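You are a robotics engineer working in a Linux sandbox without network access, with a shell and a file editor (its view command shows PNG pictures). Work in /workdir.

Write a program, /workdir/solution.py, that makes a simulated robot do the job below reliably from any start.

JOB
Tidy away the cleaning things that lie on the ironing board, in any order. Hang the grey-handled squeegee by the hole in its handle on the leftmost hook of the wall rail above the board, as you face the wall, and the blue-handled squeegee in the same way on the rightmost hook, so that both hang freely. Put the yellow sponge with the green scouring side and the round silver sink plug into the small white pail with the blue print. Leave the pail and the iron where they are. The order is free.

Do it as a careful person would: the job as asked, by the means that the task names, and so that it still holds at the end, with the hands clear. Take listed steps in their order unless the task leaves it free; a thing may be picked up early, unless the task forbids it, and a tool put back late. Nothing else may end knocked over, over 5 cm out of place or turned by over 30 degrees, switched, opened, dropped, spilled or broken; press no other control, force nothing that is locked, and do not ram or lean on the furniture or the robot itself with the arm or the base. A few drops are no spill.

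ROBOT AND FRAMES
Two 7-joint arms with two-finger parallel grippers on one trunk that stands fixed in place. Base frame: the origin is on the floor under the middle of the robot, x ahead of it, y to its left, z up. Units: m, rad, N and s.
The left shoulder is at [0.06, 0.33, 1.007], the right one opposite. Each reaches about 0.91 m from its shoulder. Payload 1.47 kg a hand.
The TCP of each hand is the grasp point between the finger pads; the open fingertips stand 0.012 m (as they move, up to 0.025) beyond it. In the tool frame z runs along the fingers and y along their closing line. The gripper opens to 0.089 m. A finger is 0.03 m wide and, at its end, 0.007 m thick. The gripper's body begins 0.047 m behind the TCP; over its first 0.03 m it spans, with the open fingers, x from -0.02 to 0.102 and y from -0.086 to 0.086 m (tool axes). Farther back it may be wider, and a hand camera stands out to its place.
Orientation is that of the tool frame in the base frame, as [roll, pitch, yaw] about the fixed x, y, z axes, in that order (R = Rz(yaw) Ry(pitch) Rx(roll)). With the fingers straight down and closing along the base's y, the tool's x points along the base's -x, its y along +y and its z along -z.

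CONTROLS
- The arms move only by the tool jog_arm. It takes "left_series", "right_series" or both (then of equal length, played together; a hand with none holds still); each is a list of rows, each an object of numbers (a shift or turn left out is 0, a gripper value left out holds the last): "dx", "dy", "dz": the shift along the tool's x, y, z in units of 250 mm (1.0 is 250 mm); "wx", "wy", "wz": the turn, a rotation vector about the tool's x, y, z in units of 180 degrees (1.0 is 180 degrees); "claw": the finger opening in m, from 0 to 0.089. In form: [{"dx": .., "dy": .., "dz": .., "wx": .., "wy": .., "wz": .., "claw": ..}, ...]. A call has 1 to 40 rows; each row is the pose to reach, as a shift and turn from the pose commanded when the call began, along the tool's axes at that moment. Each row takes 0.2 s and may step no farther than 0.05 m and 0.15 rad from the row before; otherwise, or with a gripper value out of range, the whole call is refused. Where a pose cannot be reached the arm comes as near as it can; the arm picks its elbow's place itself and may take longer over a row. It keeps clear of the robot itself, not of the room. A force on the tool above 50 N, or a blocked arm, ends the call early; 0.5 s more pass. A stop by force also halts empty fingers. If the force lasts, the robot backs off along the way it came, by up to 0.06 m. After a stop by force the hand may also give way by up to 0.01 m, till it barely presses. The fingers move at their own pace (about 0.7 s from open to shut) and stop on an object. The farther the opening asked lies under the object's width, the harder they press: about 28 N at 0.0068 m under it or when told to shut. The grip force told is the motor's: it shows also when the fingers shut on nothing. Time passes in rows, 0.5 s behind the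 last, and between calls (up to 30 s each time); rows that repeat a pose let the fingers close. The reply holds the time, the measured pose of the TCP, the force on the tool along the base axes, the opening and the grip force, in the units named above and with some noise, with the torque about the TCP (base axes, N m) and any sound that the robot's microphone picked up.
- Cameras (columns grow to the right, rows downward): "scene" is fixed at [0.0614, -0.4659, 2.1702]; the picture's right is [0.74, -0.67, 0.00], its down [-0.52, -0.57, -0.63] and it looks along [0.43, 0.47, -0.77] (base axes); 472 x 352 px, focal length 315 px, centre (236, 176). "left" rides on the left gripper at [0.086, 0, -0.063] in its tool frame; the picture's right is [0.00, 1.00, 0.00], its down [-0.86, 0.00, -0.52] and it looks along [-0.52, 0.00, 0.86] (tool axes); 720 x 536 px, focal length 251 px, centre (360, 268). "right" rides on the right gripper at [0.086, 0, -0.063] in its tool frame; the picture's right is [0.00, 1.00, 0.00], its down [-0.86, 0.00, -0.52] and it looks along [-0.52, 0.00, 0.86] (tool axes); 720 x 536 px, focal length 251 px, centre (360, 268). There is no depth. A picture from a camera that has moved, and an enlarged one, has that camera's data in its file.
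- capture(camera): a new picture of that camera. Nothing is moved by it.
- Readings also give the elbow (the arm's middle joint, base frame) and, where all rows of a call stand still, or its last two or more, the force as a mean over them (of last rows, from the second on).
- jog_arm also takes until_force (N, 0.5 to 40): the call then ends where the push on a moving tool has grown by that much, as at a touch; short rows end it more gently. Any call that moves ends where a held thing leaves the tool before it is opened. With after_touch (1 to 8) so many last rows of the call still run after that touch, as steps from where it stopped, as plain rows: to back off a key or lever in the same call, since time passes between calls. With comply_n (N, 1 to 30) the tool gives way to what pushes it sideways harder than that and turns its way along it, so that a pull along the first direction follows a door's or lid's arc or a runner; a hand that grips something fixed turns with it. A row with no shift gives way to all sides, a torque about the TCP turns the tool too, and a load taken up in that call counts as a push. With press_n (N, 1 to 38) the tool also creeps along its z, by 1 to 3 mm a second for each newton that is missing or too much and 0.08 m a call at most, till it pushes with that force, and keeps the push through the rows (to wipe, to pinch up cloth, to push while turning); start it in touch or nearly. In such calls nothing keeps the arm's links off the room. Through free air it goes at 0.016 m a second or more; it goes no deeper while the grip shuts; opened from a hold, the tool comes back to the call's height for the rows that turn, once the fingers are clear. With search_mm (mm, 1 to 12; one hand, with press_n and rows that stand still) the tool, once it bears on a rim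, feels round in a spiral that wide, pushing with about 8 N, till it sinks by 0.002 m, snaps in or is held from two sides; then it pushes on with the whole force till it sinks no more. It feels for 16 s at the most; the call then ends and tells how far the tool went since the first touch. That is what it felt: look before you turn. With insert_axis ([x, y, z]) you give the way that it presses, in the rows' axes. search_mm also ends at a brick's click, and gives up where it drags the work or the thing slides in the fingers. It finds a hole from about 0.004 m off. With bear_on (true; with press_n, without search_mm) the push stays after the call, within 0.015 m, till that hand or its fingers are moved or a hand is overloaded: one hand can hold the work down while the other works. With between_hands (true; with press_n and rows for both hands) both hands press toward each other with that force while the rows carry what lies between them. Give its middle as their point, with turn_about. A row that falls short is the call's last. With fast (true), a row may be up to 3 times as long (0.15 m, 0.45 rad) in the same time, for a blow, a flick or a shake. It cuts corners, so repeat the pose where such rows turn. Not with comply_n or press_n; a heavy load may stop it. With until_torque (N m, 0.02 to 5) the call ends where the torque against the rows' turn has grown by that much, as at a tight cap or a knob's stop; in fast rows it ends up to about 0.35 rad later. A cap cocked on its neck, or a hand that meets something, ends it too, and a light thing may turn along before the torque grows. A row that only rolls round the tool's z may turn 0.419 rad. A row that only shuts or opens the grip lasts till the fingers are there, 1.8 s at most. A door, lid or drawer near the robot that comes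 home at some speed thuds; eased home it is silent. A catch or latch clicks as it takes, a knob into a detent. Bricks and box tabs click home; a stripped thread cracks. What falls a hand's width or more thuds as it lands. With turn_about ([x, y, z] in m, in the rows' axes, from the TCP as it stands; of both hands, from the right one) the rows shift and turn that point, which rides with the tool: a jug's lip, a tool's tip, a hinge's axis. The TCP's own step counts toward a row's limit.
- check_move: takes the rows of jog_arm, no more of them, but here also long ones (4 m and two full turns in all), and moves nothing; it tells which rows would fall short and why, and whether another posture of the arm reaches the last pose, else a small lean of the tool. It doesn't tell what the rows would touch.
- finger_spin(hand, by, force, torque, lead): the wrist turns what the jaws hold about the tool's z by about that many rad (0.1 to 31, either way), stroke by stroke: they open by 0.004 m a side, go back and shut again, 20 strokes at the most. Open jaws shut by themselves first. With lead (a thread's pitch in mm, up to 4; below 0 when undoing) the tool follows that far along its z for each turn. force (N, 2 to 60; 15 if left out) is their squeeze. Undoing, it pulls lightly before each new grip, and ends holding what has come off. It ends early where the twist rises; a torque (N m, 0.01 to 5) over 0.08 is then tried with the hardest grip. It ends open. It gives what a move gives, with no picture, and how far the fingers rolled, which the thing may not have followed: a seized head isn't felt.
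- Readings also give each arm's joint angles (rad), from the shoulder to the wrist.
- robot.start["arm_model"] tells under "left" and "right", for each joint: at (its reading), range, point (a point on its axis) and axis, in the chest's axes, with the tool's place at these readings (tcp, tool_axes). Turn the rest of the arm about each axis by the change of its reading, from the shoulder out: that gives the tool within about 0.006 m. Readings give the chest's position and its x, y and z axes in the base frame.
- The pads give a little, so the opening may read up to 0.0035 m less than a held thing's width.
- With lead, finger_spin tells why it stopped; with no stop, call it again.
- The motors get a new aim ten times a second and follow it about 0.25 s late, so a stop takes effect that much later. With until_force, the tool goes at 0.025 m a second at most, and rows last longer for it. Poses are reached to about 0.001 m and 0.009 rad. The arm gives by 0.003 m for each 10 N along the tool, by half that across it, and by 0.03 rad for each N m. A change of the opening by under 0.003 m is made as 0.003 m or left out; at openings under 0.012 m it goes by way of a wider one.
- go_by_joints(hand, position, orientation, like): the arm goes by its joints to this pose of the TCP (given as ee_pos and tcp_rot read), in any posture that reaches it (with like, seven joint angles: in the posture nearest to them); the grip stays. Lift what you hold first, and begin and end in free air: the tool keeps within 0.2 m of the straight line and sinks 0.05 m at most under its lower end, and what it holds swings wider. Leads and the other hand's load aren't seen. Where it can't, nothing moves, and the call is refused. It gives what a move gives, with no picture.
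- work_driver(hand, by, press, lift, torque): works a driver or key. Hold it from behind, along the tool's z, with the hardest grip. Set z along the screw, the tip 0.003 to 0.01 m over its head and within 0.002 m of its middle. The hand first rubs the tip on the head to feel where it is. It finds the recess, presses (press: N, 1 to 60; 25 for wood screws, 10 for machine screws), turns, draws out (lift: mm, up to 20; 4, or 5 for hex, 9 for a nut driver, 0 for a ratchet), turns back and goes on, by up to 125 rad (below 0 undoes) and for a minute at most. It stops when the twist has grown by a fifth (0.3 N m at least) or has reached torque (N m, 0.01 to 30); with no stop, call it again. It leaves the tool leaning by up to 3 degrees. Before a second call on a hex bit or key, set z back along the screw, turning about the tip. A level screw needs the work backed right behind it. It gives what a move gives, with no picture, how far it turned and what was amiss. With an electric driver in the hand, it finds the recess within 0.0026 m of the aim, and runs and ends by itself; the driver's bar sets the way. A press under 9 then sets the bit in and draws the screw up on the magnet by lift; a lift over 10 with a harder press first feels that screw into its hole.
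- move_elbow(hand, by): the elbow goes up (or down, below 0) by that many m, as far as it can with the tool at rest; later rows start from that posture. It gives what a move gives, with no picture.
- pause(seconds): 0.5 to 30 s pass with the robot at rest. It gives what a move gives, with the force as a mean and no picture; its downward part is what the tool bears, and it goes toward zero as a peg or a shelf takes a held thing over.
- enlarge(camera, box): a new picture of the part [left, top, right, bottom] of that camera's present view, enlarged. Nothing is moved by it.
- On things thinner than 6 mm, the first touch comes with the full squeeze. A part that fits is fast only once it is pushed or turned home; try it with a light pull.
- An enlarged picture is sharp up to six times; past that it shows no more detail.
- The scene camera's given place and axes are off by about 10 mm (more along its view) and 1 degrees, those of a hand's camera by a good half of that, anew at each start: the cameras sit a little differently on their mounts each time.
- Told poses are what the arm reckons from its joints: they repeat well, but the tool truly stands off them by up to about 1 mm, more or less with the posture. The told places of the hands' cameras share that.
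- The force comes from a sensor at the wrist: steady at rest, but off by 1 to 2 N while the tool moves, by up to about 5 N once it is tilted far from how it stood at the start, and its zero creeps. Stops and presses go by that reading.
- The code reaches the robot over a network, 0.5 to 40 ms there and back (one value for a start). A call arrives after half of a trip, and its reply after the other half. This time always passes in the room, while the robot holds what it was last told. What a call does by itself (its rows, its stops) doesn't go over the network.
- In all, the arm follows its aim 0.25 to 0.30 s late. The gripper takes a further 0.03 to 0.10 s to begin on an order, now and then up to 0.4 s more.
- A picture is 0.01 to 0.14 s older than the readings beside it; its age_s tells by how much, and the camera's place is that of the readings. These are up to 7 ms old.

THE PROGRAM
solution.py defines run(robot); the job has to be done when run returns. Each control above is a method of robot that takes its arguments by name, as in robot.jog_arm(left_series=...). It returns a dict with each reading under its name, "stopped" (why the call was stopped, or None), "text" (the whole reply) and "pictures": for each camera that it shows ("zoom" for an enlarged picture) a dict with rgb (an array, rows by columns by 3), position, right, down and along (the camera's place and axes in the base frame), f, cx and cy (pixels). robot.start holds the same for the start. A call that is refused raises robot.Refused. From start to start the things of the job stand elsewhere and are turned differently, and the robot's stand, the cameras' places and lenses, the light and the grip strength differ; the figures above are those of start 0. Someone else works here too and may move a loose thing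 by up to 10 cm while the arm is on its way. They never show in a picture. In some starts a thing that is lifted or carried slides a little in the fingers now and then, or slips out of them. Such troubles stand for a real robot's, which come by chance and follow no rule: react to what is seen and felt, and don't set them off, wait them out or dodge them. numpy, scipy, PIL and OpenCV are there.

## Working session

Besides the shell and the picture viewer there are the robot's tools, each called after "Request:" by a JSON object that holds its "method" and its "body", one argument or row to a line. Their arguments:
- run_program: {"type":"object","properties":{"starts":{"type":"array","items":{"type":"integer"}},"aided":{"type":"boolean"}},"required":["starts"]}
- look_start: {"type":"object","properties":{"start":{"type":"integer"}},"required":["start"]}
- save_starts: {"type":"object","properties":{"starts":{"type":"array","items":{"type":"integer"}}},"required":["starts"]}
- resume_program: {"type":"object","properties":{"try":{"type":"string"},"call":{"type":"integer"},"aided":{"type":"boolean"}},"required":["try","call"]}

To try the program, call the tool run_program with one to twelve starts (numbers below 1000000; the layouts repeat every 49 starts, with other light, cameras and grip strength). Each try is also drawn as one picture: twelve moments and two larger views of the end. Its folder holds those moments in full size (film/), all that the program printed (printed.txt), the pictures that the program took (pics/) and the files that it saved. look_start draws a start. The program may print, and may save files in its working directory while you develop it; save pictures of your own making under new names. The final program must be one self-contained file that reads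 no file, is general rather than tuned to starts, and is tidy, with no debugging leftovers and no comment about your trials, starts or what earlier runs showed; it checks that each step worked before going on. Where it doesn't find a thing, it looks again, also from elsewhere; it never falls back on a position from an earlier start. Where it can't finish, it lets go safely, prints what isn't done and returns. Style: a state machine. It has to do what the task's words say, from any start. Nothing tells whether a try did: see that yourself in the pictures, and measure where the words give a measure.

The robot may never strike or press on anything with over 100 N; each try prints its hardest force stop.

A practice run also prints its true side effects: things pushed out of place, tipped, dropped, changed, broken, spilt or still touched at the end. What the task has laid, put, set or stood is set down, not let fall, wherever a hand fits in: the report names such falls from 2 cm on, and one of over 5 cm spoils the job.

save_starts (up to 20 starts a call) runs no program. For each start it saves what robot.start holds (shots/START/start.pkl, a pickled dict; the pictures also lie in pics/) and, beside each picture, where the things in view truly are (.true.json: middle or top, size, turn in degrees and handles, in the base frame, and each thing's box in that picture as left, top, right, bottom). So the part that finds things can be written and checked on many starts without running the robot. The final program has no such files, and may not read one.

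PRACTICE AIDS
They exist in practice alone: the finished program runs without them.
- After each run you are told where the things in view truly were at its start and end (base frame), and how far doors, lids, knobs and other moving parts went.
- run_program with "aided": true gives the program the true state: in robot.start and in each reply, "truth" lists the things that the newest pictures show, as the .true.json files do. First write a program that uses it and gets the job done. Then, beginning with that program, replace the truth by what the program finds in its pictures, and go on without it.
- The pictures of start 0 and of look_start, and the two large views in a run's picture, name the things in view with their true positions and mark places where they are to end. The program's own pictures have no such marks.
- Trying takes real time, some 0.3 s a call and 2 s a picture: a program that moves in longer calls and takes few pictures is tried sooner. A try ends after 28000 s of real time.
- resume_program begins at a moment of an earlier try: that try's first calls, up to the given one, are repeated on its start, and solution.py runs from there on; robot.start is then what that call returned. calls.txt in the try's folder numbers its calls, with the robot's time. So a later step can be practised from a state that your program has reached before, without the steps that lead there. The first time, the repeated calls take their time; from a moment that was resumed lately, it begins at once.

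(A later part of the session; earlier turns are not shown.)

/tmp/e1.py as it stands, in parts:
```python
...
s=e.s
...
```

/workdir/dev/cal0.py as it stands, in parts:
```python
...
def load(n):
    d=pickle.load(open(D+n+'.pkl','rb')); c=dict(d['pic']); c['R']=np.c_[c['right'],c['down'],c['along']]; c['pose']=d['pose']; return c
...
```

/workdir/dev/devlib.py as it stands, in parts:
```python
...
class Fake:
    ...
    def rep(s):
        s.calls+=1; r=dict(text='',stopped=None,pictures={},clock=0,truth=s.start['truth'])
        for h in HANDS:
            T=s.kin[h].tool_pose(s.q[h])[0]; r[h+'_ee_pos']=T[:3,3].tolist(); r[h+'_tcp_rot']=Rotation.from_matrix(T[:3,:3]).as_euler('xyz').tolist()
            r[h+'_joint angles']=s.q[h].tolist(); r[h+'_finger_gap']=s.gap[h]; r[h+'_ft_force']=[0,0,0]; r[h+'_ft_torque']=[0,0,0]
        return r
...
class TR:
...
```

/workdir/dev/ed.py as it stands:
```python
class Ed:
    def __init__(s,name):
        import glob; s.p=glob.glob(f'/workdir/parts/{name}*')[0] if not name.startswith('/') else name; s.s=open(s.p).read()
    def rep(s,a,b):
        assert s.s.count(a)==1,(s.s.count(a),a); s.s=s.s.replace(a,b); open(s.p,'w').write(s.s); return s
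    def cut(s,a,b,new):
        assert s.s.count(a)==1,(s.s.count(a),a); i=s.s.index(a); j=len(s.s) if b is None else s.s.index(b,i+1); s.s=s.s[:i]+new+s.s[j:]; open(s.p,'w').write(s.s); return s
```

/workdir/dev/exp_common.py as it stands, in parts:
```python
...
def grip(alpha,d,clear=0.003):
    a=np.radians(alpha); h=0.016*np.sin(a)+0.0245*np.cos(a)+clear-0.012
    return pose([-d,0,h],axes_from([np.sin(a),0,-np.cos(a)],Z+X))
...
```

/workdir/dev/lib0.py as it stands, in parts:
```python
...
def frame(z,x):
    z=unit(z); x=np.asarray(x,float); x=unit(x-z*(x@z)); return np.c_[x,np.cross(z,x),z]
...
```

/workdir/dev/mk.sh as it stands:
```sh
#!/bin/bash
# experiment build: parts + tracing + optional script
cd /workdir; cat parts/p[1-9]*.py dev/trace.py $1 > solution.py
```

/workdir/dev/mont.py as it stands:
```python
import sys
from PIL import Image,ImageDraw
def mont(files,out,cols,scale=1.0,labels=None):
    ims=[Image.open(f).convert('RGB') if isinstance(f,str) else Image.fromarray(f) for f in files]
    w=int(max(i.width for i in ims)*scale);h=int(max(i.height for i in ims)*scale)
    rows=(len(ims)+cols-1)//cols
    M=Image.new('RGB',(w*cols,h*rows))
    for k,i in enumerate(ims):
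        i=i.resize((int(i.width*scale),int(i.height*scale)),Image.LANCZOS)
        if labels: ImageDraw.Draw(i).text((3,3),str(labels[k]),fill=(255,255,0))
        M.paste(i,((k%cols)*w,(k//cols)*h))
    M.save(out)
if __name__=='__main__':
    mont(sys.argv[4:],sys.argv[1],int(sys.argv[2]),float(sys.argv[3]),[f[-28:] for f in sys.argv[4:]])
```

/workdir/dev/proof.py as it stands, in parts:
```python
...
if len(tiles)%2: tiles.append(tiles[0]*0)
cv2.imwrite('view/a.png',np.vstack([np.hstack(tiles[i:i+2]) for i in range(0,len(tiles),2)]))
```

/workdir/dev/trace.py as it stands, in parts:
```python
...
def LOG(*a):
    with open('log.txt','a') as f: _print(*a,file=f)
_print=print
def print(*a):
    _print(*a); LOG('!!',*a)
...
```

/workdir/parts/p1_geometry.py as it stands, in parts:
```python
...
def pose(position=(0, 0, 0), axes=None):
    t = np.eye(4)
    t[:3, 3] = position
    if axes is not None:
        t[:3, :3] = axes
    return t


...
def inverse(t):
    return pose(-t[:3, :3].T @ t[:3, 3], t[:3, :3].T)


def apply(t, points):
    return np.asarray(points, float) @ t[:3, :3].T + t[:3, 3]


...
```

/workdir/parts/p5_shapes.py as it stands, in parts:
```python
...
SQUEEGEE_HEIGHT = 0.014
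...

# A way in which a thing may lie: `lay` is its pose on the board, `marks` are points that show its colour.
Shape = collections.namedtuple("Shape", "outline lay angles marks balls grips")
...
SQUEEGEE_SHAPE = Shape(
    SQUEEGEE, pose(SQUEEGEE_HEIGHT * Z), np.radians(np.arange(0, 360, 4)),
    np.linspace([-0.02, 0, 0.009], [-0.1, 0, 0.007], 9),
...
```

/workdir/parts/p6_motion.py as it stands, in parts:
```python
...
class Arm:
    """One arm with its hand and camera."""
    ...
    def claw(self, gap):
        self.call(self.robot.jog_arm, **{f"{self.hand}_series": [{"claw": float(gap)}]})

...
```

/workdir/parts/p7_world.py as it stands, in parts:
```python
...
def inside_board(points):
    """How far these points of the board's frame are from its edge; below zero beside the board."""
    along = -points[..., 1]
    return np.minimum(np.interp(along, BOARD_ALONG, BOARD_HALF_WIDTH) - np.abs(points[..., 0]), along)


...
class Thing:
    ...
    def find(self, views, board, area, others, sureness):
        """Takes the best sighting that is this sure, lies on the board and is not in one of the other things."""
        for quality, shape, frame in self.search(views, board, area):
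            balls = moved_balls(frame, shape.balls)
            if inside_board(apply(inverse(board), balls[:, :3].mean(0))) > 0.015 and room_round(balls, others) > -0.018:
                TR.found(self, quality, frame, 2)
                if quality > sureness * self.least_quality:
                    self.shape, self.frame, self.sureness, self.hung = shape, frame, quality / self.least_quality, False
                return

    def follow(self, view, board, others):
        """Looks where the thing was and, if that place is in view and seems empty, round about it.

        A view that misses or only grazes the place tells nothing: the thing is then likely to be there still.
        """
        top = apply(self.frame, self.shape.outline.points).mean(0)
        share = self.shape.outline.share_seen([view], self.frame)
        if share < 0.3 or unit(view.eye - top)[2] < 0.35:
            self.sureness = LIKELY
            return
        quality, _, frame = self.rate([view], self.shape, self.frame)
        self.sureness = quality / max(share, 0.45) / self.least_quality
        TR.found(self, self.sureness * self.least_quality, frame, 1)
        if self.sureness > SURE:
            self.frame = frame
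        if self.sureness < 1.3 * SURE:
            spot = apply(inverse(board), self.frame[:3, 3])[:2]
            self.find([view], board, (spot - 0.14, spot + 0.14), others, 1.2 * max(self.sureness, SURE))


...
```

Request:
{"method": "run_program", "body": {
  "starts": [313,324,328,340,316,320,335,303,327,317,300,333]
}}

```text
start 313: the program ran to its end; ended at 688 s after 480 calls; force stops 0; side effects: none; picture: runs/041_start313/film.png
truly, at the start (base frame, m): plug middle [0.457, -0.076, 0.893], turned 168.0 degrees; yogurt pail middle [0.68, -0.03, 0.937], turned -90.0 degrees; squeegee middle [0.546, 0.261, 0.892], turned -154.0 degrees; left laundry hook rail hook top [0.84, 0.25, 1.555], turned -90.0 degrees; squeegee middle [0.581, -0.262, 0.892], turned 6.0 degrees; right laundry hook rail hook top [0.84, -0.25, 1.555], turned -90.0 degrees; sponge middle [0.49, 0.05, 0.895], turned 0.0 degrees; iron heat dial middle [0.625, 0.499, 0.939], turned to 0.0 degrees (shut 0.0, open 270.0)
truly, at the end (base frame, m): yogurt pail middle [0.681, -0.03, 0.937], turned -90.0 degrees; squeegee middle [0.835, 0.25, 1.472], turned 90.0 degrees; left laundry hook rail hook top [0.84, 0.25, 1.555], turned -90.0 degrees; squeegee middle [0.835, -0.25, 1.472], turned 90.0 degrees; right laundry hook rail hook top [0.84, -0.25, 1.555], turned -90.0 degrees; sponge middle [0.681, -0.029, 0.919], turned -149.0 degrees
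truly, parts that move: iron heat dial turns from 0 (shut) to 270 (open) degrees: 0 at the start, 0 to 0 on the way, 0 at the end; pail handle turns from 0 (shut) to 200 (open) degrees: -0 at the start, -0 to -0 on the way, -0 at the end
sight_hook: the left arm finds no free way
sight_hook: the left arm finds no free way
sight_hook: the left arm finds no free way
sight_hook: the left arm finds no free way
all is tidied away

start 324: the program ran to its end; ended at 582 s after 433 calls; force stops 0; side effects: none; picture: runs/041_start324/film.png
truly, at the start (base frame, m): plug middle [0.256, -0.13, 0.893], turned -90.0 degrees; yogurt pail middle [0.492, -0.048, 0.937], turned -175.0 degrees; squeegee middle [0.47, 0.237, 0.892], turned -111.0 degrees; left laundry hook rail hook top [0.79, 0.1, 1.555], turned -90.0 degrees; squeegee middle [0.354, -0.281, 0.892], turned -180.0 degrees; right laundry hook rail hook top [0.79, -0.4, 1.555], turned -90.0 degrees; sponge middle [0.271, -0.025, 0.895], turned 82.0 degrees; iron heat dial middle [0.391, 0.479, 0.939], turned to 0.0 degrees (shut 0.0, open 270.0); iron middle [0.376, 0.479, 0.936], turned 0.0 degrees
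truly, at the end (base frame, m): plug middle [0.479, -0.023, 0.897], turned 151.0 degrees; yogurt pail middle [0.492, -0.048, 0.937], turned -175.0 degrees; squeegee middle [0.785, 0.1, 1.472], turned 89.0 degrees; left laundry hook rail hook top [0.79, 0.1, 1.555], turned -90.0 degrees; squeegee middle [0.785, -0.4, 1.472], turned 90.0 degrees; right laundry hook rail hook top [0.79, -0.4, 1.555], turned -90.0 degrees; sponge middle [0.504, -0.044, 0.915], turned 64.0 degrees
truly, parts that move: iron heat dial turns from 0 (shut) to 270 (open) degrees: 0 at the start, 0 to 0 on the way, 0 at the end; pail handle turns from 0 (shut) to 200 (open) degrees: -0 at the start, -0 to -0 on the way, -0 at the end
all is tidied away

start 328: the program ran to its end; ended at 583 s after 438 calls; force stops 0; side effects: none; picture: runs/041_start328/film.png
truly, at the start (base frame, m): plug middle [0.259, -0.13, 0.893], turned -90.0 degrees; yogurt pail middle [0.449, -0.05, 0.937], turned -90.0 degrees; squeegee middle [0.313, 0.223, 0.892], turned -63.0 degrees; left laundry hook rail hook top [0.79, 0.1, 1.555], turned -90.0 degrees; squeegee middle [0.379, -0.28, 0.892], turned -90.0 degrees; right laundry hook rail hook top [0.79, -0.4, 1.555], turned -90.0 degrees; sponge middle [0.245, -0.019, 0.895], turned -53.0 degrees; iron heat dial middle [0.394, 0.479, 0.939], turned to 0.0 degrees (shut 0.0, open 270.0); iron middle [0.379, 0.479, 0.936], turned 0.0 degrees; pail handle middle [0.402, -0.05, 0.949], turned to -0.0 degrees (shut 0.0, open 200.0)
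truly, at the end (base frame, m): plug middle [0.425, -0.037, 0.897], turned -179.0 degrees; yogurt pail middle [0.449, -0.05, 0.937], turned -90.0 degrees; squeegee middle [0.785, 0.1, 1.472], turned 89.0 degrees; left laundry hook rail hook top [0.79, 0.1, 1.555], turned -90.0 degrees; squeegee middle [0.785, -0.4, 1.472], turned 90.0 degrees; right laundry hook rail hook top [0.79, -0.4, 1.555], turned -90.0 degrees; sponge middle [0.457, -0.042, 0.915], turned -88.0 degrees; iron middle [0.379, 0.479, 0.936], turned 0.0 degrees
truly, parts that move: iron heat dial turns from 0 (shut) to 270 (open) degrees: 0 at the start, 0 to 0 on the way, 0 at the end; pail handle turns from 0 (shut) to 200 (open) degrees: -0 at the start, -0 to -0 on the way, -0 at the end
swing: the right hand did not get there: stopped in row 3 (right hand): the held thing left the tool; the commanded pose is now the measured one
all is tidied away

start 340: the program ran to its end; ended at 610 s after 456 calls; force stops 0; side effects: none; picture: runs/041_start340/film.png
truly, at the start (base frame, m): plug middle [0.255, -0.04, 0.893], turned -3.0 degrees; yogurt pail middle [0.436, 0.028, 0.937], turned -53.0 degrees; squeegee middle [0.444, 0.306, 0.892], turned -80.0 degrees; left laundry hook rail hook top [0.79, 0.2, 1.555], turned -90.0 degrees; squeegee middle [0.37, -0.219, 0.892], turned -7.0 degrees; right laundry hook rail hook top [0.79, -0.3, 1.555], turned -90.0 degrees; sponge middle [0.227, 0.322, 0.895], turned 120.0 degrees; iron heat dial middle [0.378, 0.579, 0.939], turned to 0.0 degrees (shut 0.0, open 270.0); iron middle [0.363, 0.579, 0.936], turned 0.0 degrees; pail handle middle [0.398, 0.0, 0.949], turned to -0.0 degrees (shut 0.0, open 200.0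)
truly, at the end (base frame, m): yogurt pail middle [0.436, 0.028, 0.937], turned -53.0 degrees; squeegee middle [0.785, 0.2, 1.472], turned 89.0 degrees; left laundry hook rail hook top [0.79, 0.2, 1.555], turned -90.0 degrees; squeegee middle [0.785, -0.3, 1.472], turned 90.0 degrees; right laundry hook rail hook top [0.79, -0.3, 1.555], turned -90.0 degrees; sponge middle [0.426, 0.021, 0.913], turned 119.0 degrees; iron heat dial middle [0.378, 0.579, 0.939], turned to 0.0 degrees (shut 0.0, open 270.0); iron middle [0.363, 0.579, 0.936], turned 0.0 degrees
truly, parts that move: iron heat dial turns from 0 (shut) to 270 (open) degrees: 0 at the start, 0 to 0 on the way, 0 at the end; pail handle turns from 0 (shut) to 200 (open) degrees: -0 at the start, -0 to -0 on the way, -0 at the end
all is tidied away

start 316: the program ran to its end; ended at 716 s after 511 calls; force stops 0; side effects: none; picture: runs/041_start316/film.png
truly, at the start (base frame, m): plug middle [0.263, -0.083, 0.893], turned -8.0 degrees; yogurt pail middle [0.483, 0.05, 0.937], turned -90.0 degrees; squeegee middle [0.415, 0.358, 0.892], turned -141.0 degrees; left laundry hook rail hook top [0.79, 0.2, 1.555], turned -90.0 degrees; squeegee middle [0.413, -0.18, 0.892], turned -90.0 degrees; right laundry hook rail hook top [0.79, -0.3, 1.555], turned -90.0 degrees; sponge middle [0.292, 0.057, 0.895], turned -173.0 degrees; iron heat dial middle [0.428, 0.579, 0.939], turned to 0.0 degrees (shut 0.0, open 270.0); pail handle middle [0.436, 0.05, 0.949], turned to -0.0 degrees (shut 0.0, open 200.0); iron middle [0.413, 0.579, 0.936], turned 0.0 degrees
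truly, at the end (base frame, m): yogurt pail middle [0.483, 0.05, 0.937], turned -90.0 degrees; squeegee middle [0.785, 0.2, 1.472], turned 89.0 degrees; left laundry hook rail hook top [0.79, 0.2, 1.555], turned -90.0 degrees; squeegee middle [0.785, -0.3, 1.472], turned 90.0 degrees; right laundry hook rail hook top [0.79, -0.3, 1.555], turned -90.0 degrees; sponge middle [0.486, 0.052, 0.92], turned 63.0 degrees
truly, parts that move: iron heat dial turns from 0 (shut) to 270 (open) degrees: 0 at the start, 0 to 0 on the way, 0 at the end; pail handle turns from 0 (shut) to 200 (open) degrees: -0 at the start, -0 to -0 on the way, -0 at the end
the way to the grey squeegee is planned anew
grasp: the left hand did not get there: stopped in row 3 (left hand): the held thing left the tool; the commanded pose is now the measured one
the grey squeegee has slipped from the hand
all is tidied away

start 320: the program ran to its end; ended at 635 s after 463 calls; force stops 0; side effects: none; picture: runs/041_start320/film.png
truly, at the start (base frame, m): plug middle [0.293, -0.001, 0.893], turned -78.0 degrees; yogurt pail middle [0.465, 0.086, 0.937], turned 175.0 degrees; squeegee middle [0.288, 0.321, 0.892], turned -83.0 degrees; left laundry hook rail hook top [0.79, 0.2, 1.555], turned -90.0 degrees; squeegee middle [0.393, -0.221, 0.892], turned 19.0 degrees; right laundry hook rail hook top [0.79, -0.3, 1.555], turned -90.0 degrees; sponge middle [0.303, 0.118, 0.895], turned -106.0 degrees; pail handle middle [0.469, 0.133, 0.949], turned to -0.0 degrees (shut 0.0, open 200.0); iron heat dial middle [0.376, 0.579, 0.939], turned to 0.0 degrees (shut 0.0, open 270.0); iron middle [0.361, 0.579, 0.936], turned 0.0 degrees
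truly, at the end (base frame, m): yogurt pail middle [0.465, 0.086, 0.937], turned 175.0 degrees; squeegee middle [0.785, 0.2, 1.472], turned 89.0 degrees; left laundry hook rail hook top [0.79, 0.2, 1.555], turned -90.0 degrees; squeegee middle [0.785, -0.3, 1.472], turned 90.0 degrees; right laundry hook rail hook top [0.79, -0.3, 1.555], turned -90.0 degrees; sponge middle [0.46, 0.084, 0.919], turned -147.0 degrees; iron middle [0.361, 0.579, 0.936], turned 0.0 degrees
truly, parts that move: pail handle turns from 0 (shut) to 200 (open) degrees: -0 at the start, -0 to -0 on the way, -0 at the end; iron heat dial turns from 0 (shut) to 270 (open) degrees: 0 at the start, 0 to 0 on the way, 0 at the end
go_to_pail: the right hand did not get there: stopped in row 9 (right hand): the held thing left the tool; the commanded pose is now the measured one
the sink plug has slipped from the hand
thread: the left hand did not get there: out of reach
swing: the left hand did not get there: stopped in row 3 (left hand): the held thing left the tool; the commanded pose is now the measured one
all is tidied away

start 335: the program ran to its end; ended at 739 s after 559 calls; force stops 0; side effects: none; picture: runs/041_start335/film.png
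truly, at the start (base frame, m): plug middle [0.317, -0.12, 0.893], turned -12.0 degrees; yogurt pail middle [0.612, -0.138, 0.937], turned -135.0 degrees; squeegee middle [0.779, 0.042, 0.892], turned 94.0 degrees; left laundry hook rail hook top [0.7, -0.276, 1.555], turned -135.0 degrees; squeegee middle [0.421, -0.295, 0.892], turned 31.0 degrees; right laundry hook rail hook top [0.346, -0.629, 1.555], turned -135.0 degrees; sponge middle [0.672, 0.236, 0.895], turned -148.0 degrees; pail handle middle [0.578, -0.105, 0.949], turned to -0.0 degrees (shut 0.0, open 200.0)
truly, at the end (base frame, m): yogurt pail middle [0.612, -0.138, 0.937], turned -135.0 degrees; squeegee middle [0.696, -0.272, 1.472], turned 44.0 degrees; left laundry hook rail hook top [0.7, -0.276, 1.555], turned -135.0 degrees; squeegee middle [0.343, -0.626, 1.472], turned 45.0 degrees; right laundry hook rail hook top [0.346, -0.629, 1.555], turned -135.0 degrees; sponge middle [0.604, -0.143, 0.913], turned 120.0 degrees
truly, parts that move: pail handle turns from 0 (shut) to 200 (open) degrees: -0 at the start, -0 to -0 on the way, -0 at the end; iron heat dial turns from 0 (shut) to 270 (open) degrees: 0 at the start, 0 to 0 on the way, 0 at the end
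grasp: the right hand did not get there: stopped in row 3 (right hand): the held thing left the tool; the commanded pose is now the measured one
the blue squeegee has slipped from the hand
all is tidied away

start 303: the program ran to its end; ended at 676 s after 497 calls; force stops 0; side effects: none; picture: runs/041_start303/film.png
truly, at the start (base frame, m): plug middle [0.334, -0.018, 0.893], turned -105.0 degrees; yogurt pail middle [0.562, 0.045, 0.937], turned 116.0 degrees; squeegee middle [0.393, 0.313, 0.892], turned 30.0 degrees; left laundry hook rail hook top [0.69, 0.0, 1.555], turned -90.0 degrees; squeegee middle [0.367, -0.213, 0.892], turned -4.0 degrees; right laundry hook rail hook top [0.69, -0.5, 1.555], turned -90.0 degrees; sponge middle [0.315, 0.097, 0.895], turned -71.0 degrees; wool wash bottle middle [0.506, 0.457, 1.465], turned -117.0 degrees; cedar balls box middle [0.497, 0.568, 1.43], turned -93.0 degrees; wool wash bottle middle [0.602, 0.456, 1.465], turned -98.0 degrees; iron heat dial middle [0.475, 0.541, 0.939], turned to 0.0 degrees (shut 0.0, open 270.0); cedar balls box middle [0.577, 0.569, 1.43], turned -89.0 degrees; iron middle [0.46, 0.541, 0.936], turned 0.0 degrees; ironing starch bottle middle [0.505, 0.675, 1.47], turned -75.0 degrees
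truly, at the end (base frame, m): yogurt pail middle [0.562, 0.045, 0.937], turned 116.0 degrees; squeegee middle [0.685, 0.0, 1.472], turned 88.0 degrees; left laundry hook rail hook top [0.69, 0.0, 1.555], turned -90.0 degrees; squeegee middle [0.685, -0.5, 1.472], turned 89.0 degrees; right laundry hook rail hook top [0.69, -0.5, 1.555], turned -90.0 degrees; sponge middle [0.567, 0.047, 0.92], turned -151.0 degrees; cedar balls box middle [0.497, 0.568, 1.43], turned -93.0 degrees; wool wash bottle middle [0.506, 0.457, 1.465], turned -117.0 degrees; ironing starch bottle middle [0.505, 0.675, 1.47], turned -75.0 degrees; stain bars box middle [0.49, 0.78, 1.397], turned -90.0 degrees
truly, parts that move: iron heat dial turns from 0 (shut) to 270 (open) degrees: 0 at the start, 0 to 0 on the way, 0 at the end; pail handle turns from 0 (shut) to 200 (open) degrees: -0 at the start, -0 to -0 on the way, -0 at the end
all is tidied away

start 327: the program ran to its end; ended at 663 s after 505 calls; force stops 0; side effects: none; picture: runs/041_start327/film.png
truly, at the start (base frame, m): plug middle [0.316, -0.05, 0.893], turned 12.0 degrees; yogurt pail middle [0.53, 0.041, 0.937], turned -90.0 degrees; squeegee middle [0.43, 0.302, 0.892], turned 169.0 degrees; left laundry hook rail hook top [0.69, 0.0, 1.555], turned -90.0 degrees; squeegee middle [0.5, -0.192, 0.892], turned -87.0 degrees; right laundry hook rail hook top [0.69, -0.5, 1.555], turned -90.0 degrees; sponge middle [0.349, 0.08, 0.895], turned 106.0 degrees; wool wash bottle middle [0.506, 0.457, 1.465], turned -117.0 degrees; cedar balls box middle [0.497, 0.568, 1.43], turned -93.0 degrees; wool wash bottle middle [0.602, 0.456, 1.465], turned -98.0 degrees; cedar balls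 box middle [0.577, 0.569, 1.43], turned -89.0 degrees; iron heat dial middle [0.475, 0.57, 0.939], turned to 0.0 degrees (shut 0.0, open 270.0); pail handle middle [0.483, 0.041, 0.949], turned to -0.0 degrees (shut 0.0, open 200.0); iron middle [0.46, 0.57, 0.936], turned 0.0 degrees
truly, at the end (base frame, m): plug middle [0.532, 0.07, 0.897], turned -101.0 degrees; yogurt pail middle [0.53, 0.041, 0.937], turned -90.0 degrees; squeegee middle [0.685, 0.0, 1.472], turned 89.0 degrees; left laundry hook rail hook top [0.69, 0.0, 1.555], turned -90.0 degrees; squeegee middle [0.685, -0.5, 1.472], turned 89.0 degrees; right laundry hook rail hook top [0.69, -0.5, 1.555], turned -90.0 degrees; sponge middle [0.545, 0.04, 0.919], turned 65.0 degrees; cedar balls box middle [0.497, 0.568, 1.43], turned -93.0 degrees; wool wash bottle middle [0.506, 0.457, 1.465], turned -117.0 degrees
truly, parts that move: iron heat dial turns from 0 (shut) to 270 (open) degrees: 0 at the start, 0 to 0 on the way, 0 at the end; pail handle turns from 0 (shut) to 200 (open) degrees: -0 at the start, -0 to -0 on the way, -0 at the end
all is tidied away

start 317: the program ran to its end; ended at 690 s after 492 calls; force stops 0; side effects: none; picture: runs/041_start317/film.png
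truly, at the start (base frame, m): plug middle [0.373, -0.067, 0.893], turned -92.0 degrees; yogurt pail middle [0.56, 0.087, 0.937], turned -6.0 degrees; squeegee middle [0.548, 0.323, 0.892], turned 26.0 degrees; left laundry hook rail hook top [0.74, 0.05, 1.555], turned -90.0 degrees; squeegee middle [0.564, -0.212, 0.892], turned -78.0 degrees; right laundry hook rail hook top [0.74, -0.45, 1.555], turned -90.0 degrees; sponge middle [0.401, 0.034, 0.895], turned 174.0 degrees; wool wash bottle middle [0.556, 0.507, 1.465], turned -117.0 degrees; cedar balls box middle [0.547, 0.618, 1.43], turned -93.0 degrees; iron heat dial middle [0.525, 0.552, 0.939], turned to 0.0 degrees (shut 0.0, open 270.0); wool wash bottle middle [0.652, 0.506, 1.465], turned -98.0 degrees
truly, at the end (base frame, m): yogurt pail middle [0.56, 0.087, 0.937], turned -6.0 degrees; squeegee middle [0.735, 0.05, 1.472], turned 89.0 degrees; left laundry hook rail hook top [0.74, 0.05, 1.555], turned -90.0 degrees; squeegee middle [0.735, -0.45, 1.472], turned 89.0 degrees; right laundry hook rail hook top [0.74, -0.45, 1.555], turned -90.0 degrees; sponge middle [0.557, 0.085, 0.919], turned -151.0 degrees; cedar balls box middle [0.547, 0.618, 1.43], turned -93.0 degrees
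truly, parts that move: iron heat dial turns from 0 (shut) to 270 (open) degrees: 0 at the start, 0 to 0 on the way, 0 at the end; pail handle turns from 0 (shut) to 200 (open) degrees: -0 at the start, -0 to -0 on the way, -0 at the end
align: the sponge is not where it was
all is tidied away

start 300: the program ran to its end; ended at 631 s after 462 calls; force stops 0; side effects: none; picture: runs/041_start300/film.png
truly, at the start (base frame, m): plug middle [0.24, 0.034, 0.893], turned -90.0 degrees; yogurt pail middle [0.442, 0.163, 0.937], turned 6.0 degrees; squeegee middle [0.351, 0.415, 0.892], turned 179.0 degrees; left laundry hook rail hook top [0.59, 0.2, 1.555], turned -90.0 degrees; squeegee middle [0.348, -0.128, 0.892], turned 174.0 degrees; right laundry hook rail hook top [0.59, -0.3, 1.555], turned -90.0 degrees; sponge middle [0.22, 0.148, 0.895], turned 35.0 degrees; pail handle middle [0.447, 0.116, 0.949], turned to -0.0 degrees (shut 0.0, open 200.0); wool wash bottle middle [0.406, 0.657, 1.465], turned -117.0 degrees; wool wash bottle middle [0.502, 0.656, 1.465], turned -98.0 degrees; iron heat dial middle [0.375, 0.643, 0.939], turned to 0.0 degrees (shut 0.0, open 270.0)
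truly, at the end (base frame, m): yogurt pail middle [0.442, 0.163, 0.937], turned 6.0 degrees; squeegee middle [0.585, 0.2, 1.472], turned 89.0 degrees; left laundry hook rail hook top [0.59, 0.2, 1.555], turned -90.0 degrees; squeegee middle [0.585, -0.3, 1.472], turned 89.0 degrees; right laundry hook rail hook top [0.59, -0.3, 1.555], turned -90.0 degrees; sponge middle [0.445, 0.164, 0.919], turned -119.0 degrees; wool wash bottle middle [0.406, 0.657, 1.465], turned -117.0 degrees; cedar balls box middle [0.397, 0.768, 1.43], turned -93.0 degrees; iron heat dial middle [0.375, 0.643, 0.939], turned to 0.0 degrees (shut 0.0, open 270.0); wool wash bottle middle [0.502, 0.656, 1.465], turned -98.0 degrees; cedar balls box middle [0.477, 0.769, 1.43], turned -89.0 degrees; iron middle [0.36, 0.643, 0.936], turned 0.0 degrees
truly, parts that move: pail handle turns from 0 (shut) to 200 (open) degrees: -0 at the start, -0 to -0 on the way, -0 at the end; iron heat dial turns from 0 (shut) to 270 (open) degrees: 0 at the start, 0 to 0 on the way, 0 at the end
all is tidied away

start 333: the program ran to its end; ended at 1348 s after 835 calls; force stops 0; side effects: none; picture: runs/041_start333/film.png
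truly, at the start (base frame, m): plug middle [0.26, -0.136, 0.893], turned -69.0 degrees; yogurt pail middle [0.415, -0.088, 0.937], turned 4.0 degrees; squeegee middle [0.407, 0.19, 0.892], turned -108.0 degrees; left laundry hook rail hook top [0.59, 0.2, 1.555], turned -90.0 degrees; squeegee middle [0.315, -0.313, 0.892], turned -1.0 degrees; right laundry hook rail hook top [0.59, -0.3, 1.555], turned -90.0 degrees; sponge middle [0.262, -0.022, 0.895], turned 89.0 degrees; iron heat dial middle [0.375, 0.468, 0.939], turned to 0.0 degrees (shut 0.0, open 270.0); pail handle middle [0.418, -0.135, 0.949], turned to -0.0 degrees (shut 0.0, open 200.0); iron middle [0.36, 0.468, 0.936], turned 0.0 degrees; wool wash bottle middle [0.406, 0.657, 1.465], turned -117.0 degrees; wool wash bottle middle [0.502, 0.656, 1.465], turned -98.0 degrees
truly, at the end (base frame, m): yogurt pail middle [0.415, -0.088, 0.937], turned 3.0 degrees; squeegee middle [0.545, 0.126, 0.891], turned 89.0 degrees; left laundry hook rail hook top [0.59, 0.2, 1.555], turned -90.0 degrees; squeegee middle [0.585, -0.3, 1.472], turned 90.0 degrees; right laundry hook rail hook top [0.59, -0.3, 1.555], turned -90.0 degrees; sponge middle [0.409, -0.096, 0.915], turned 85.0 degrees; wool wash bottle middle [0.406, 0.657, 1.465], turned -117.0 degrees; cedar balls box middle [0.397, 0.768, 1.43], turned -93.0 degrees; iron heat dial middle [0.375, 0.468, 0.939], turned to 0.0 degrees (shut 0.0, open 270.0); wool wash bottle middle [0.502, 0.656, 1.465], turned -98.0 degrees; cedar balls box middle [0.477, 0.769, 1.43], turned -89.0 degrees; iron middle [0.36, 0.468, 0.936], turned 0.0 degrees
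truly, parts that move: iron heat dial turns from 0 (shut) to 270 (open) degrees: 0 at the start, 0 to 0 on the way, 0 at the end; pail handle turns from 0 (shut) to 200 (open) degrees: -0 at the start, -0 to -0 on the way, -0 at the end
the way to the grey squeegee is planned anew
grasp: the left hand did not get there: stopped in row 5 (left hand): the held thing left the tool; the commanded pose is now the measured one
the grey squeegee has slipped from the hand
sight_hook: the left hand did not get there: stopped in row 3 (left hand): the held thing left the tool; the commanded pose is now the measured one
the grey squeegee has slipped from the hand
grasp: the fingers did not close on the grey squeegee
grasp: the fingers did not close on the grey squeegee
align: the grey squeegee is not where it was
grasp: the fingers did not close on the grey squeegee
align: the grey squeegee is not where it was
the way to the grey squeegee is planned anew
grasp: the fingers did not close on the grey squeegee
grasp: the fingers did not close on the grey squeegee
align: the grey squeegee is not where it was
not done: grey squeegee
```

View /workdir/runs/041_start333/film.png

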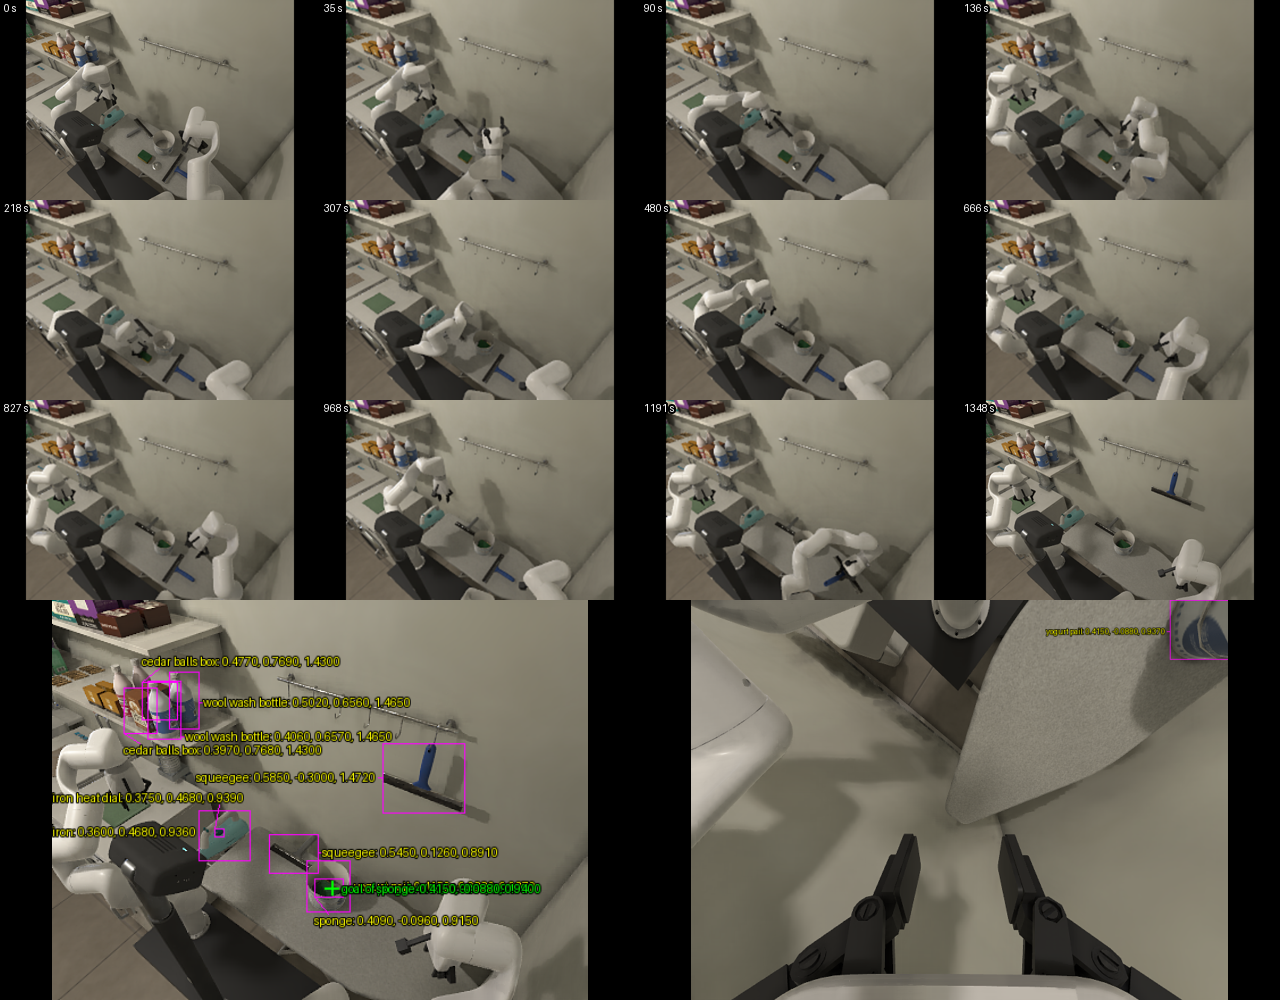

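```bash
cd /workdir && cat > dev/pl.py <<'EOF'
import sys,glob,os
d='runs/'+sys.argv[1]
calls=[l.split() for l in open(d+'/calls.txt')]
caps=[c for c in calls if c[3] in('capture','enlarge')]
pics=sorted((os.path.basename(p)[:-4] for p in glob.glob(d+'/pics/*.png') if '/000_' not in p),key=lambda s:int(s.split('_')[0]))
a,b=map(float,sys.argv[2:4])
print(' '.join(f'{p}(c{c[0]},{float(c[1]):.0f}s)' for p,c in zip(pics,caps) if a<float(c[1])<b))
EOF
cat > dev/mm.py <<'EOF'
import sys,glob,cv2,numpy as np
# mm.py RUN cols scale n...
d='runs/'+sys.argv[1]; cols=int(sys.argv[2]); sc=float(sys.argv[3]); ims=[]
for n in sys.argv[4:]:
    p=glob.glob(f'{d}/pics/{int(n):03d}_*.png')[0]
    im=cv2.resize(cv2.imread(p),(int(720*sc),int(536*sc)),interpolation=cv2.INTER_AREA); cv2.putText(im,n,(3,16),0,0.55,(0,255,255),2); ims.append(im)
while len(ims)%cols: ims.append(ims[0]*0)
cv2.imwrite('view/a.png',np.vstack([np.hstack(ims[i:i+cols]) for i in range(0,len(ims),cols)]))
EOF
python dev/pl.py 041_start333 380 800; python dev/pl.py 041_start320 150 330
```

```text
274_left(c237,386s) 279_left(c241,390s) 286_zoom(c248,399s) 296_zoom(c257,413s) 299_zoom(c260,416s) 311_left(c272,430s) 322_left(c282,440s) 326_right(c286,454s) 330_right(c289,456s) 342_left(c300,483s) 346_left(c304,491s) 350_left(c308,496s) 361_left(c318,511s) 366_left(c323,516s) 378_right(c335,532s) 382_right(c338,535s) 394_left(c350,560s) 399_left(c354,567s) 403_left(c358,572s) 411_left(c366,587s) 414_left(c369,591s) 422_right(c376,602s) 426_right(c380,607s) 435_left(c388,632s) 439_left(c392,639s) 444_left(c397,648s) 447_left(c400,652s) 461_right(c413,671s) 464_right(c416,674s) 471_left(c423,698s) 476_left(c427,705s) 480_left(c431,711s) 488_left(c439,726s) 493_left(c444,730s) 499_right(c449,742s) 502_right(c452,746s) 512_left(c462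,775s) 517_left(c466,781s) 522_left(c471,790s) 525_left(c474,794s)
123_right(c101,151s) 135_right(c112,161s) 140_left(c116,173s) 143_left(c119,177s) 154_left(c128,197s) 158_left(c132,203s) 163_left(c136,208s) 171_left(c144,219s) 187_left(c158,246s) 196_left(c166,261s) 201_left(c170,267s) 205_left(c174,272s) 214_left(c182,283s) 227_left(c194,310s) 236_left(c202,327s)
```

```bash
cd /workdir && python dev/mm.py 041_start333 3 0.7 286 296 299 311 322 342 346 350 403; sed -n 240,268p runs/041_start333/calls.txt | tr '\n' ';'
```

```text
240 390.5 s pause;241 390.5 s capture;242 392.1 s jog_arm;243 393.3 s pause;244 394.4 s jog_arm;245 395.9 s jog_arm;246 397.4 s pause;247 398.9 s pause;248 399.0 s enlarge;249 403.7 s jog_arm;250 404.8 s go_by_joints;251 406.9 s jog_arm;252 408.1 s go_by_joints;253 409.9 s jog_arm;254 411.3 s go_by_joints;255 412.1 s jog_arm;256 413.3 s pause;257 413.3 s enlarge;258 414.4 s jog_arm;259 415.7 s pause;260 415.7 s enlarge;261 416.9 s jog_arm;262 418.4 s pause;263 419.5 s jog_arm;264 421.6 s jog_arm;265 422.9 s go_by_joints;266 424.7 s jog_arm;267 426.0 s go_by_joints;268 427.3 s jog_arm;
```

View /workdir/view/a.png

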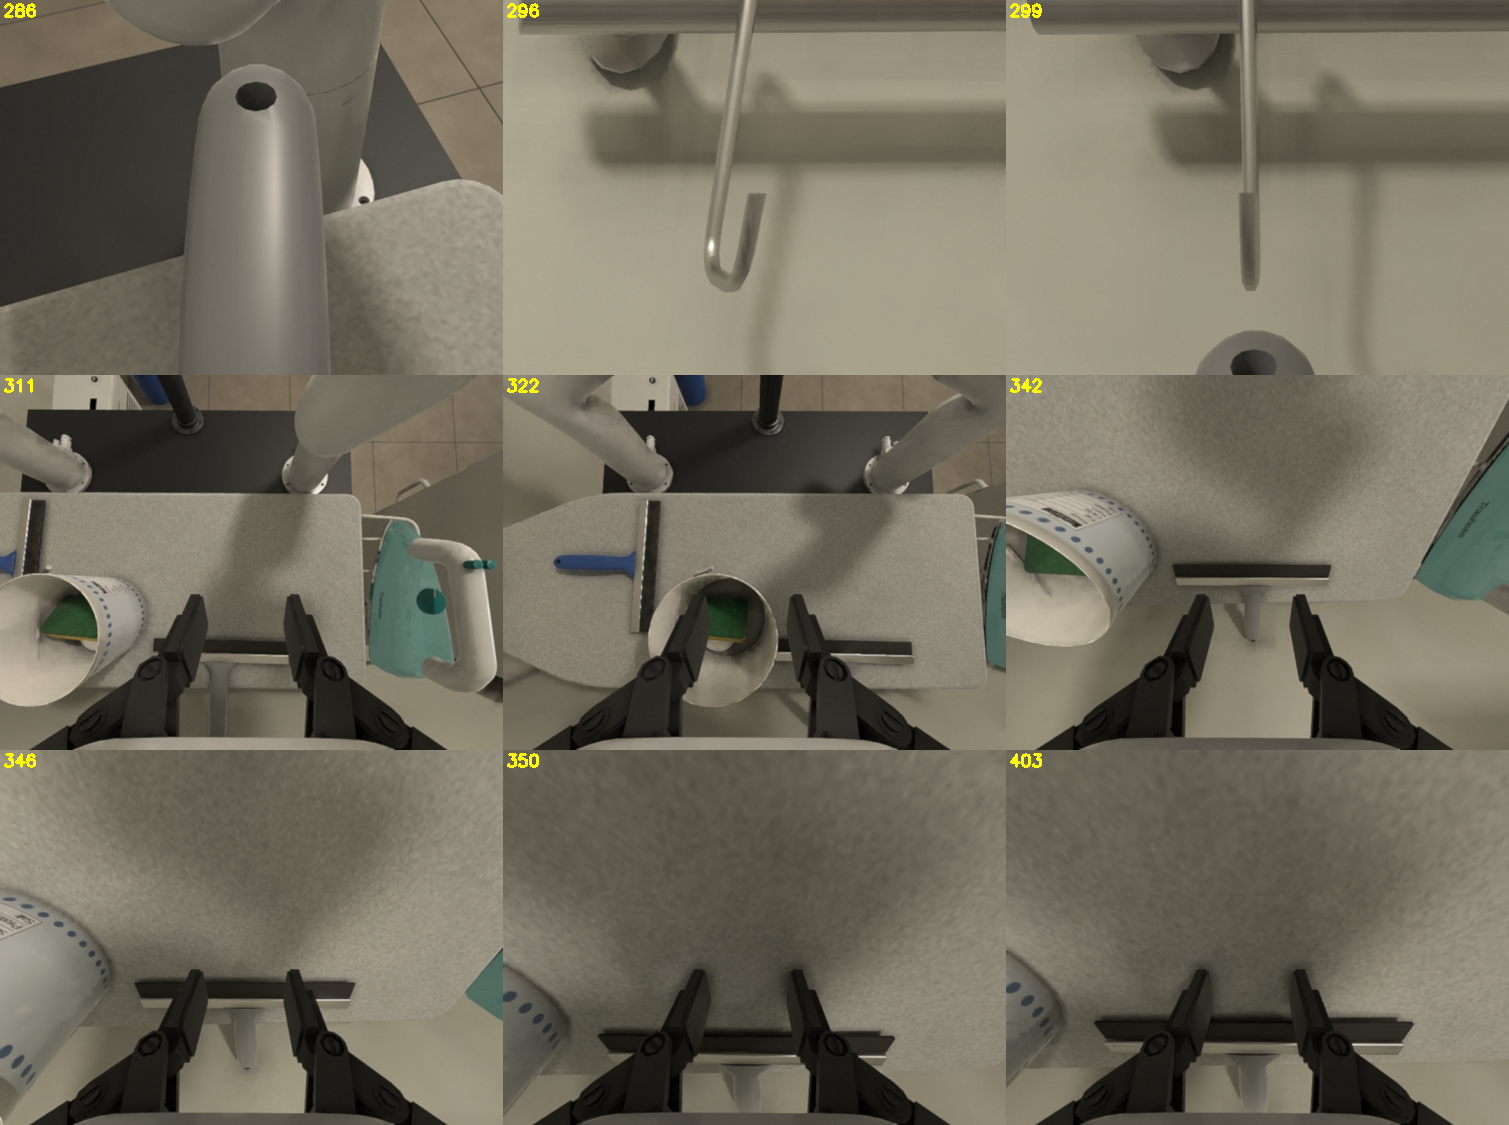

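```bash
cd /workdir && python - <<'EOF'
import sys; sys.path.insert(0,'dev')
from ed import Ed
Ed('p5').rep('SQUEEGEE, pose(SQUEEGEE_HEIGHT * Z), np','SQUEEGEE, pose([0.11, 0, SQUEEGEE_HEIGHT]), np').rep('''# A way in which a thing may lie: `lay` is its pose on the board, `marks` are points that show its colour.''','''# A way in which a thing may lie: `lay` is its pose over the spot that bears it, `marks` are points with its colour.''')
Ed('p7').rep('''            spot = apply(inverse(board), self.frame[:3, 3])[:2]
''','''            spot = (inverse(board) @ self.frame @ inverse(self.shape.lay))[:2, 3]
''').rep('''balls[:, :3].mean(0))) > 0.015 and''','''balls[:, :3].mean(0))) > 0 and''')
EOF
cat > dev/drops.py <<'EOF'


# ---- practice: drops in mid-carry
import random as _r, time as _t
_rng=_r.Random(_t.time()); _drops=collections.Counter(); _jog=Arm.jog
def _dropping(self,targets,**o):
    job=getattr(TR,'job',None)
    if job and job.held is not None and TR.tag in('go_to_pail','sight_hook','go_to_place','put_in_pail') and not o:
        th=job.plan.thing; k=_rng.randrange(len(targets))
        c=apply(inverse(job.world.board)@targets[k],self.load[:,:3].mean(0))
        if _drops[th.name]<2 and inside_board(c)>0.05 and _rng.random()<0.4:
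            _drops[th.name]+=1; _jog(self,targets[:k+1])
            LOG('!! DROP',th.name,c.round(3)); self.claw(job.plan.grip.opening); self.claw(job.plan.grip.squeeze)
            return 'practice drop'
    return _jog(self,targets,**o)
Arm.jog=_dropping
MOST_TRIES=9
def print(*a):
    LOG('!!',*a)
    if str(a[0]).startswith(('all is','not done')): _print(*a)
EOF
bash dev/mk.sh dev/drops.py; python dev/mm.py 041_start320 3 0.6 163 171 187 196 201 205 214 227 236; cat dev/devlib.py | head -40
```

```text
import sys,glob,pickle,json,time,os
sys.path.insert(0,'/workdir/dev')
from mont import mont
src=''.join(open(f).read() for f in sorted(glob.glob('/workdir/parts/p[1-9]*.py')))+'\nnp.set_printoptions(precision=4,suppress=True,linewidth=200)\nfrom PIL import Image\n'
open('/tmp/_src.py','w').write(src)
exec(compile(src,'/tmp/_src.py','exec'))
_View=View
def View(p,mount=None,cast=0.0): return _View(p,np.zeros(6) if mount is None else mount,cast)
def loadv(path,mount=None):
    d=pickle.load(open(path,'rb')); t=d['told']
    v=View(dict(rgb=d['rgb'],position=t[:3,3],right=t[:3,0],along=t[:3,2],f=d['f'],cx=d['centre'][0],cy=d['centre'][1]),d.get('mount') if mount is None else mount); v.extra=d['extra']; v.tool=d.get('tool'); v.clear=d.get('clear',v.clear); return v
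def shot(s):
    d=pickle.load(open(f'/workdir/shots/{s}/start.pkl','rb')); t=json.load(open(f'/workdir/shots/{s}/pics/000_scene.true.json'))['things']
    return d,t
class Fake:
    class Refused(Exception): pass
    def __init__(s,start,truth=None):
        s.start=dict(start); s.start['truth']=truth; s.kin={h:Kinematics(start,h) for h in HANDS}; s.q={h:s.kin[h].rest.copy() for h in HANDS}; s.gap={h:0.089 for h in HANDS}; s.calls=0; s.travelled=0; s.log=[]
        s.cam={h:inverse(s.kin[h].tool)@View(start['pictures'][h]).told for h in HANDS}
    def rep(s):
        s.calls+=1; r=dict(text='',stopped=None,pictures={},clock=0,truth=s.start['truth'])
        for h in HANDS:
            T=s.kin[h].tool_pose(s.q[h])[0]; r[h+'_ee_pos']=T[:3,3].tolist(); r[h+'_tcp_rot']=Rotation.from_matrix(T[:3,:3]).as_euler('xyz').tolist()
            r[h+'_joint angles']=s.q[h].tolist(); r[h+'_finger_gap']=s.gap[h]; r[h+'_ft_force']=[0,0,0]; r[h+'_ft_torque']=[0,0,0]
        return r
    def jog_arm(s,left_series=None,right_series=None,**kw):
        for h,rows in(('left',left_series),('right',right_series)):
            if not rows: continue
            T0=s.kin[h].tool_pose(s.q[h])[0]
            for r in rows:
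                T=T0@twist(np.array([r.get(k,0) for k in('dx','dy','dz','wx','wy','wz')])*[.25,.25,.25,np.pi,np.pi,np.pi])
                q,ok=s.kin[h].solve(T,s.q[h][None],15,0.0); s.q[h]=q[0]
                if not ok[0]: print('fake: row short',h)
                if 'claw' in r: s.gap[h]=max(r['claw'],0.027)
        return s.rep()
    def go_by_joints(s,hand,position,orientation,like):
        s.travelled+=np.linalg.norm((s.q[hand]-like)*JOINT_WEIGHTS); s.q[hand]=np.array(like); return s.rep()
    def pause(s,seconds): return s.rep()
    def pic(s,h):
        T=s.kin[h].tool_pose(s.q[h])[0]@s.cam[h]; return dict(s.start['pictures'][h],position=T[:3,3],right=T[:3,0],down=T[:3,1],along=T[:3,2])
```

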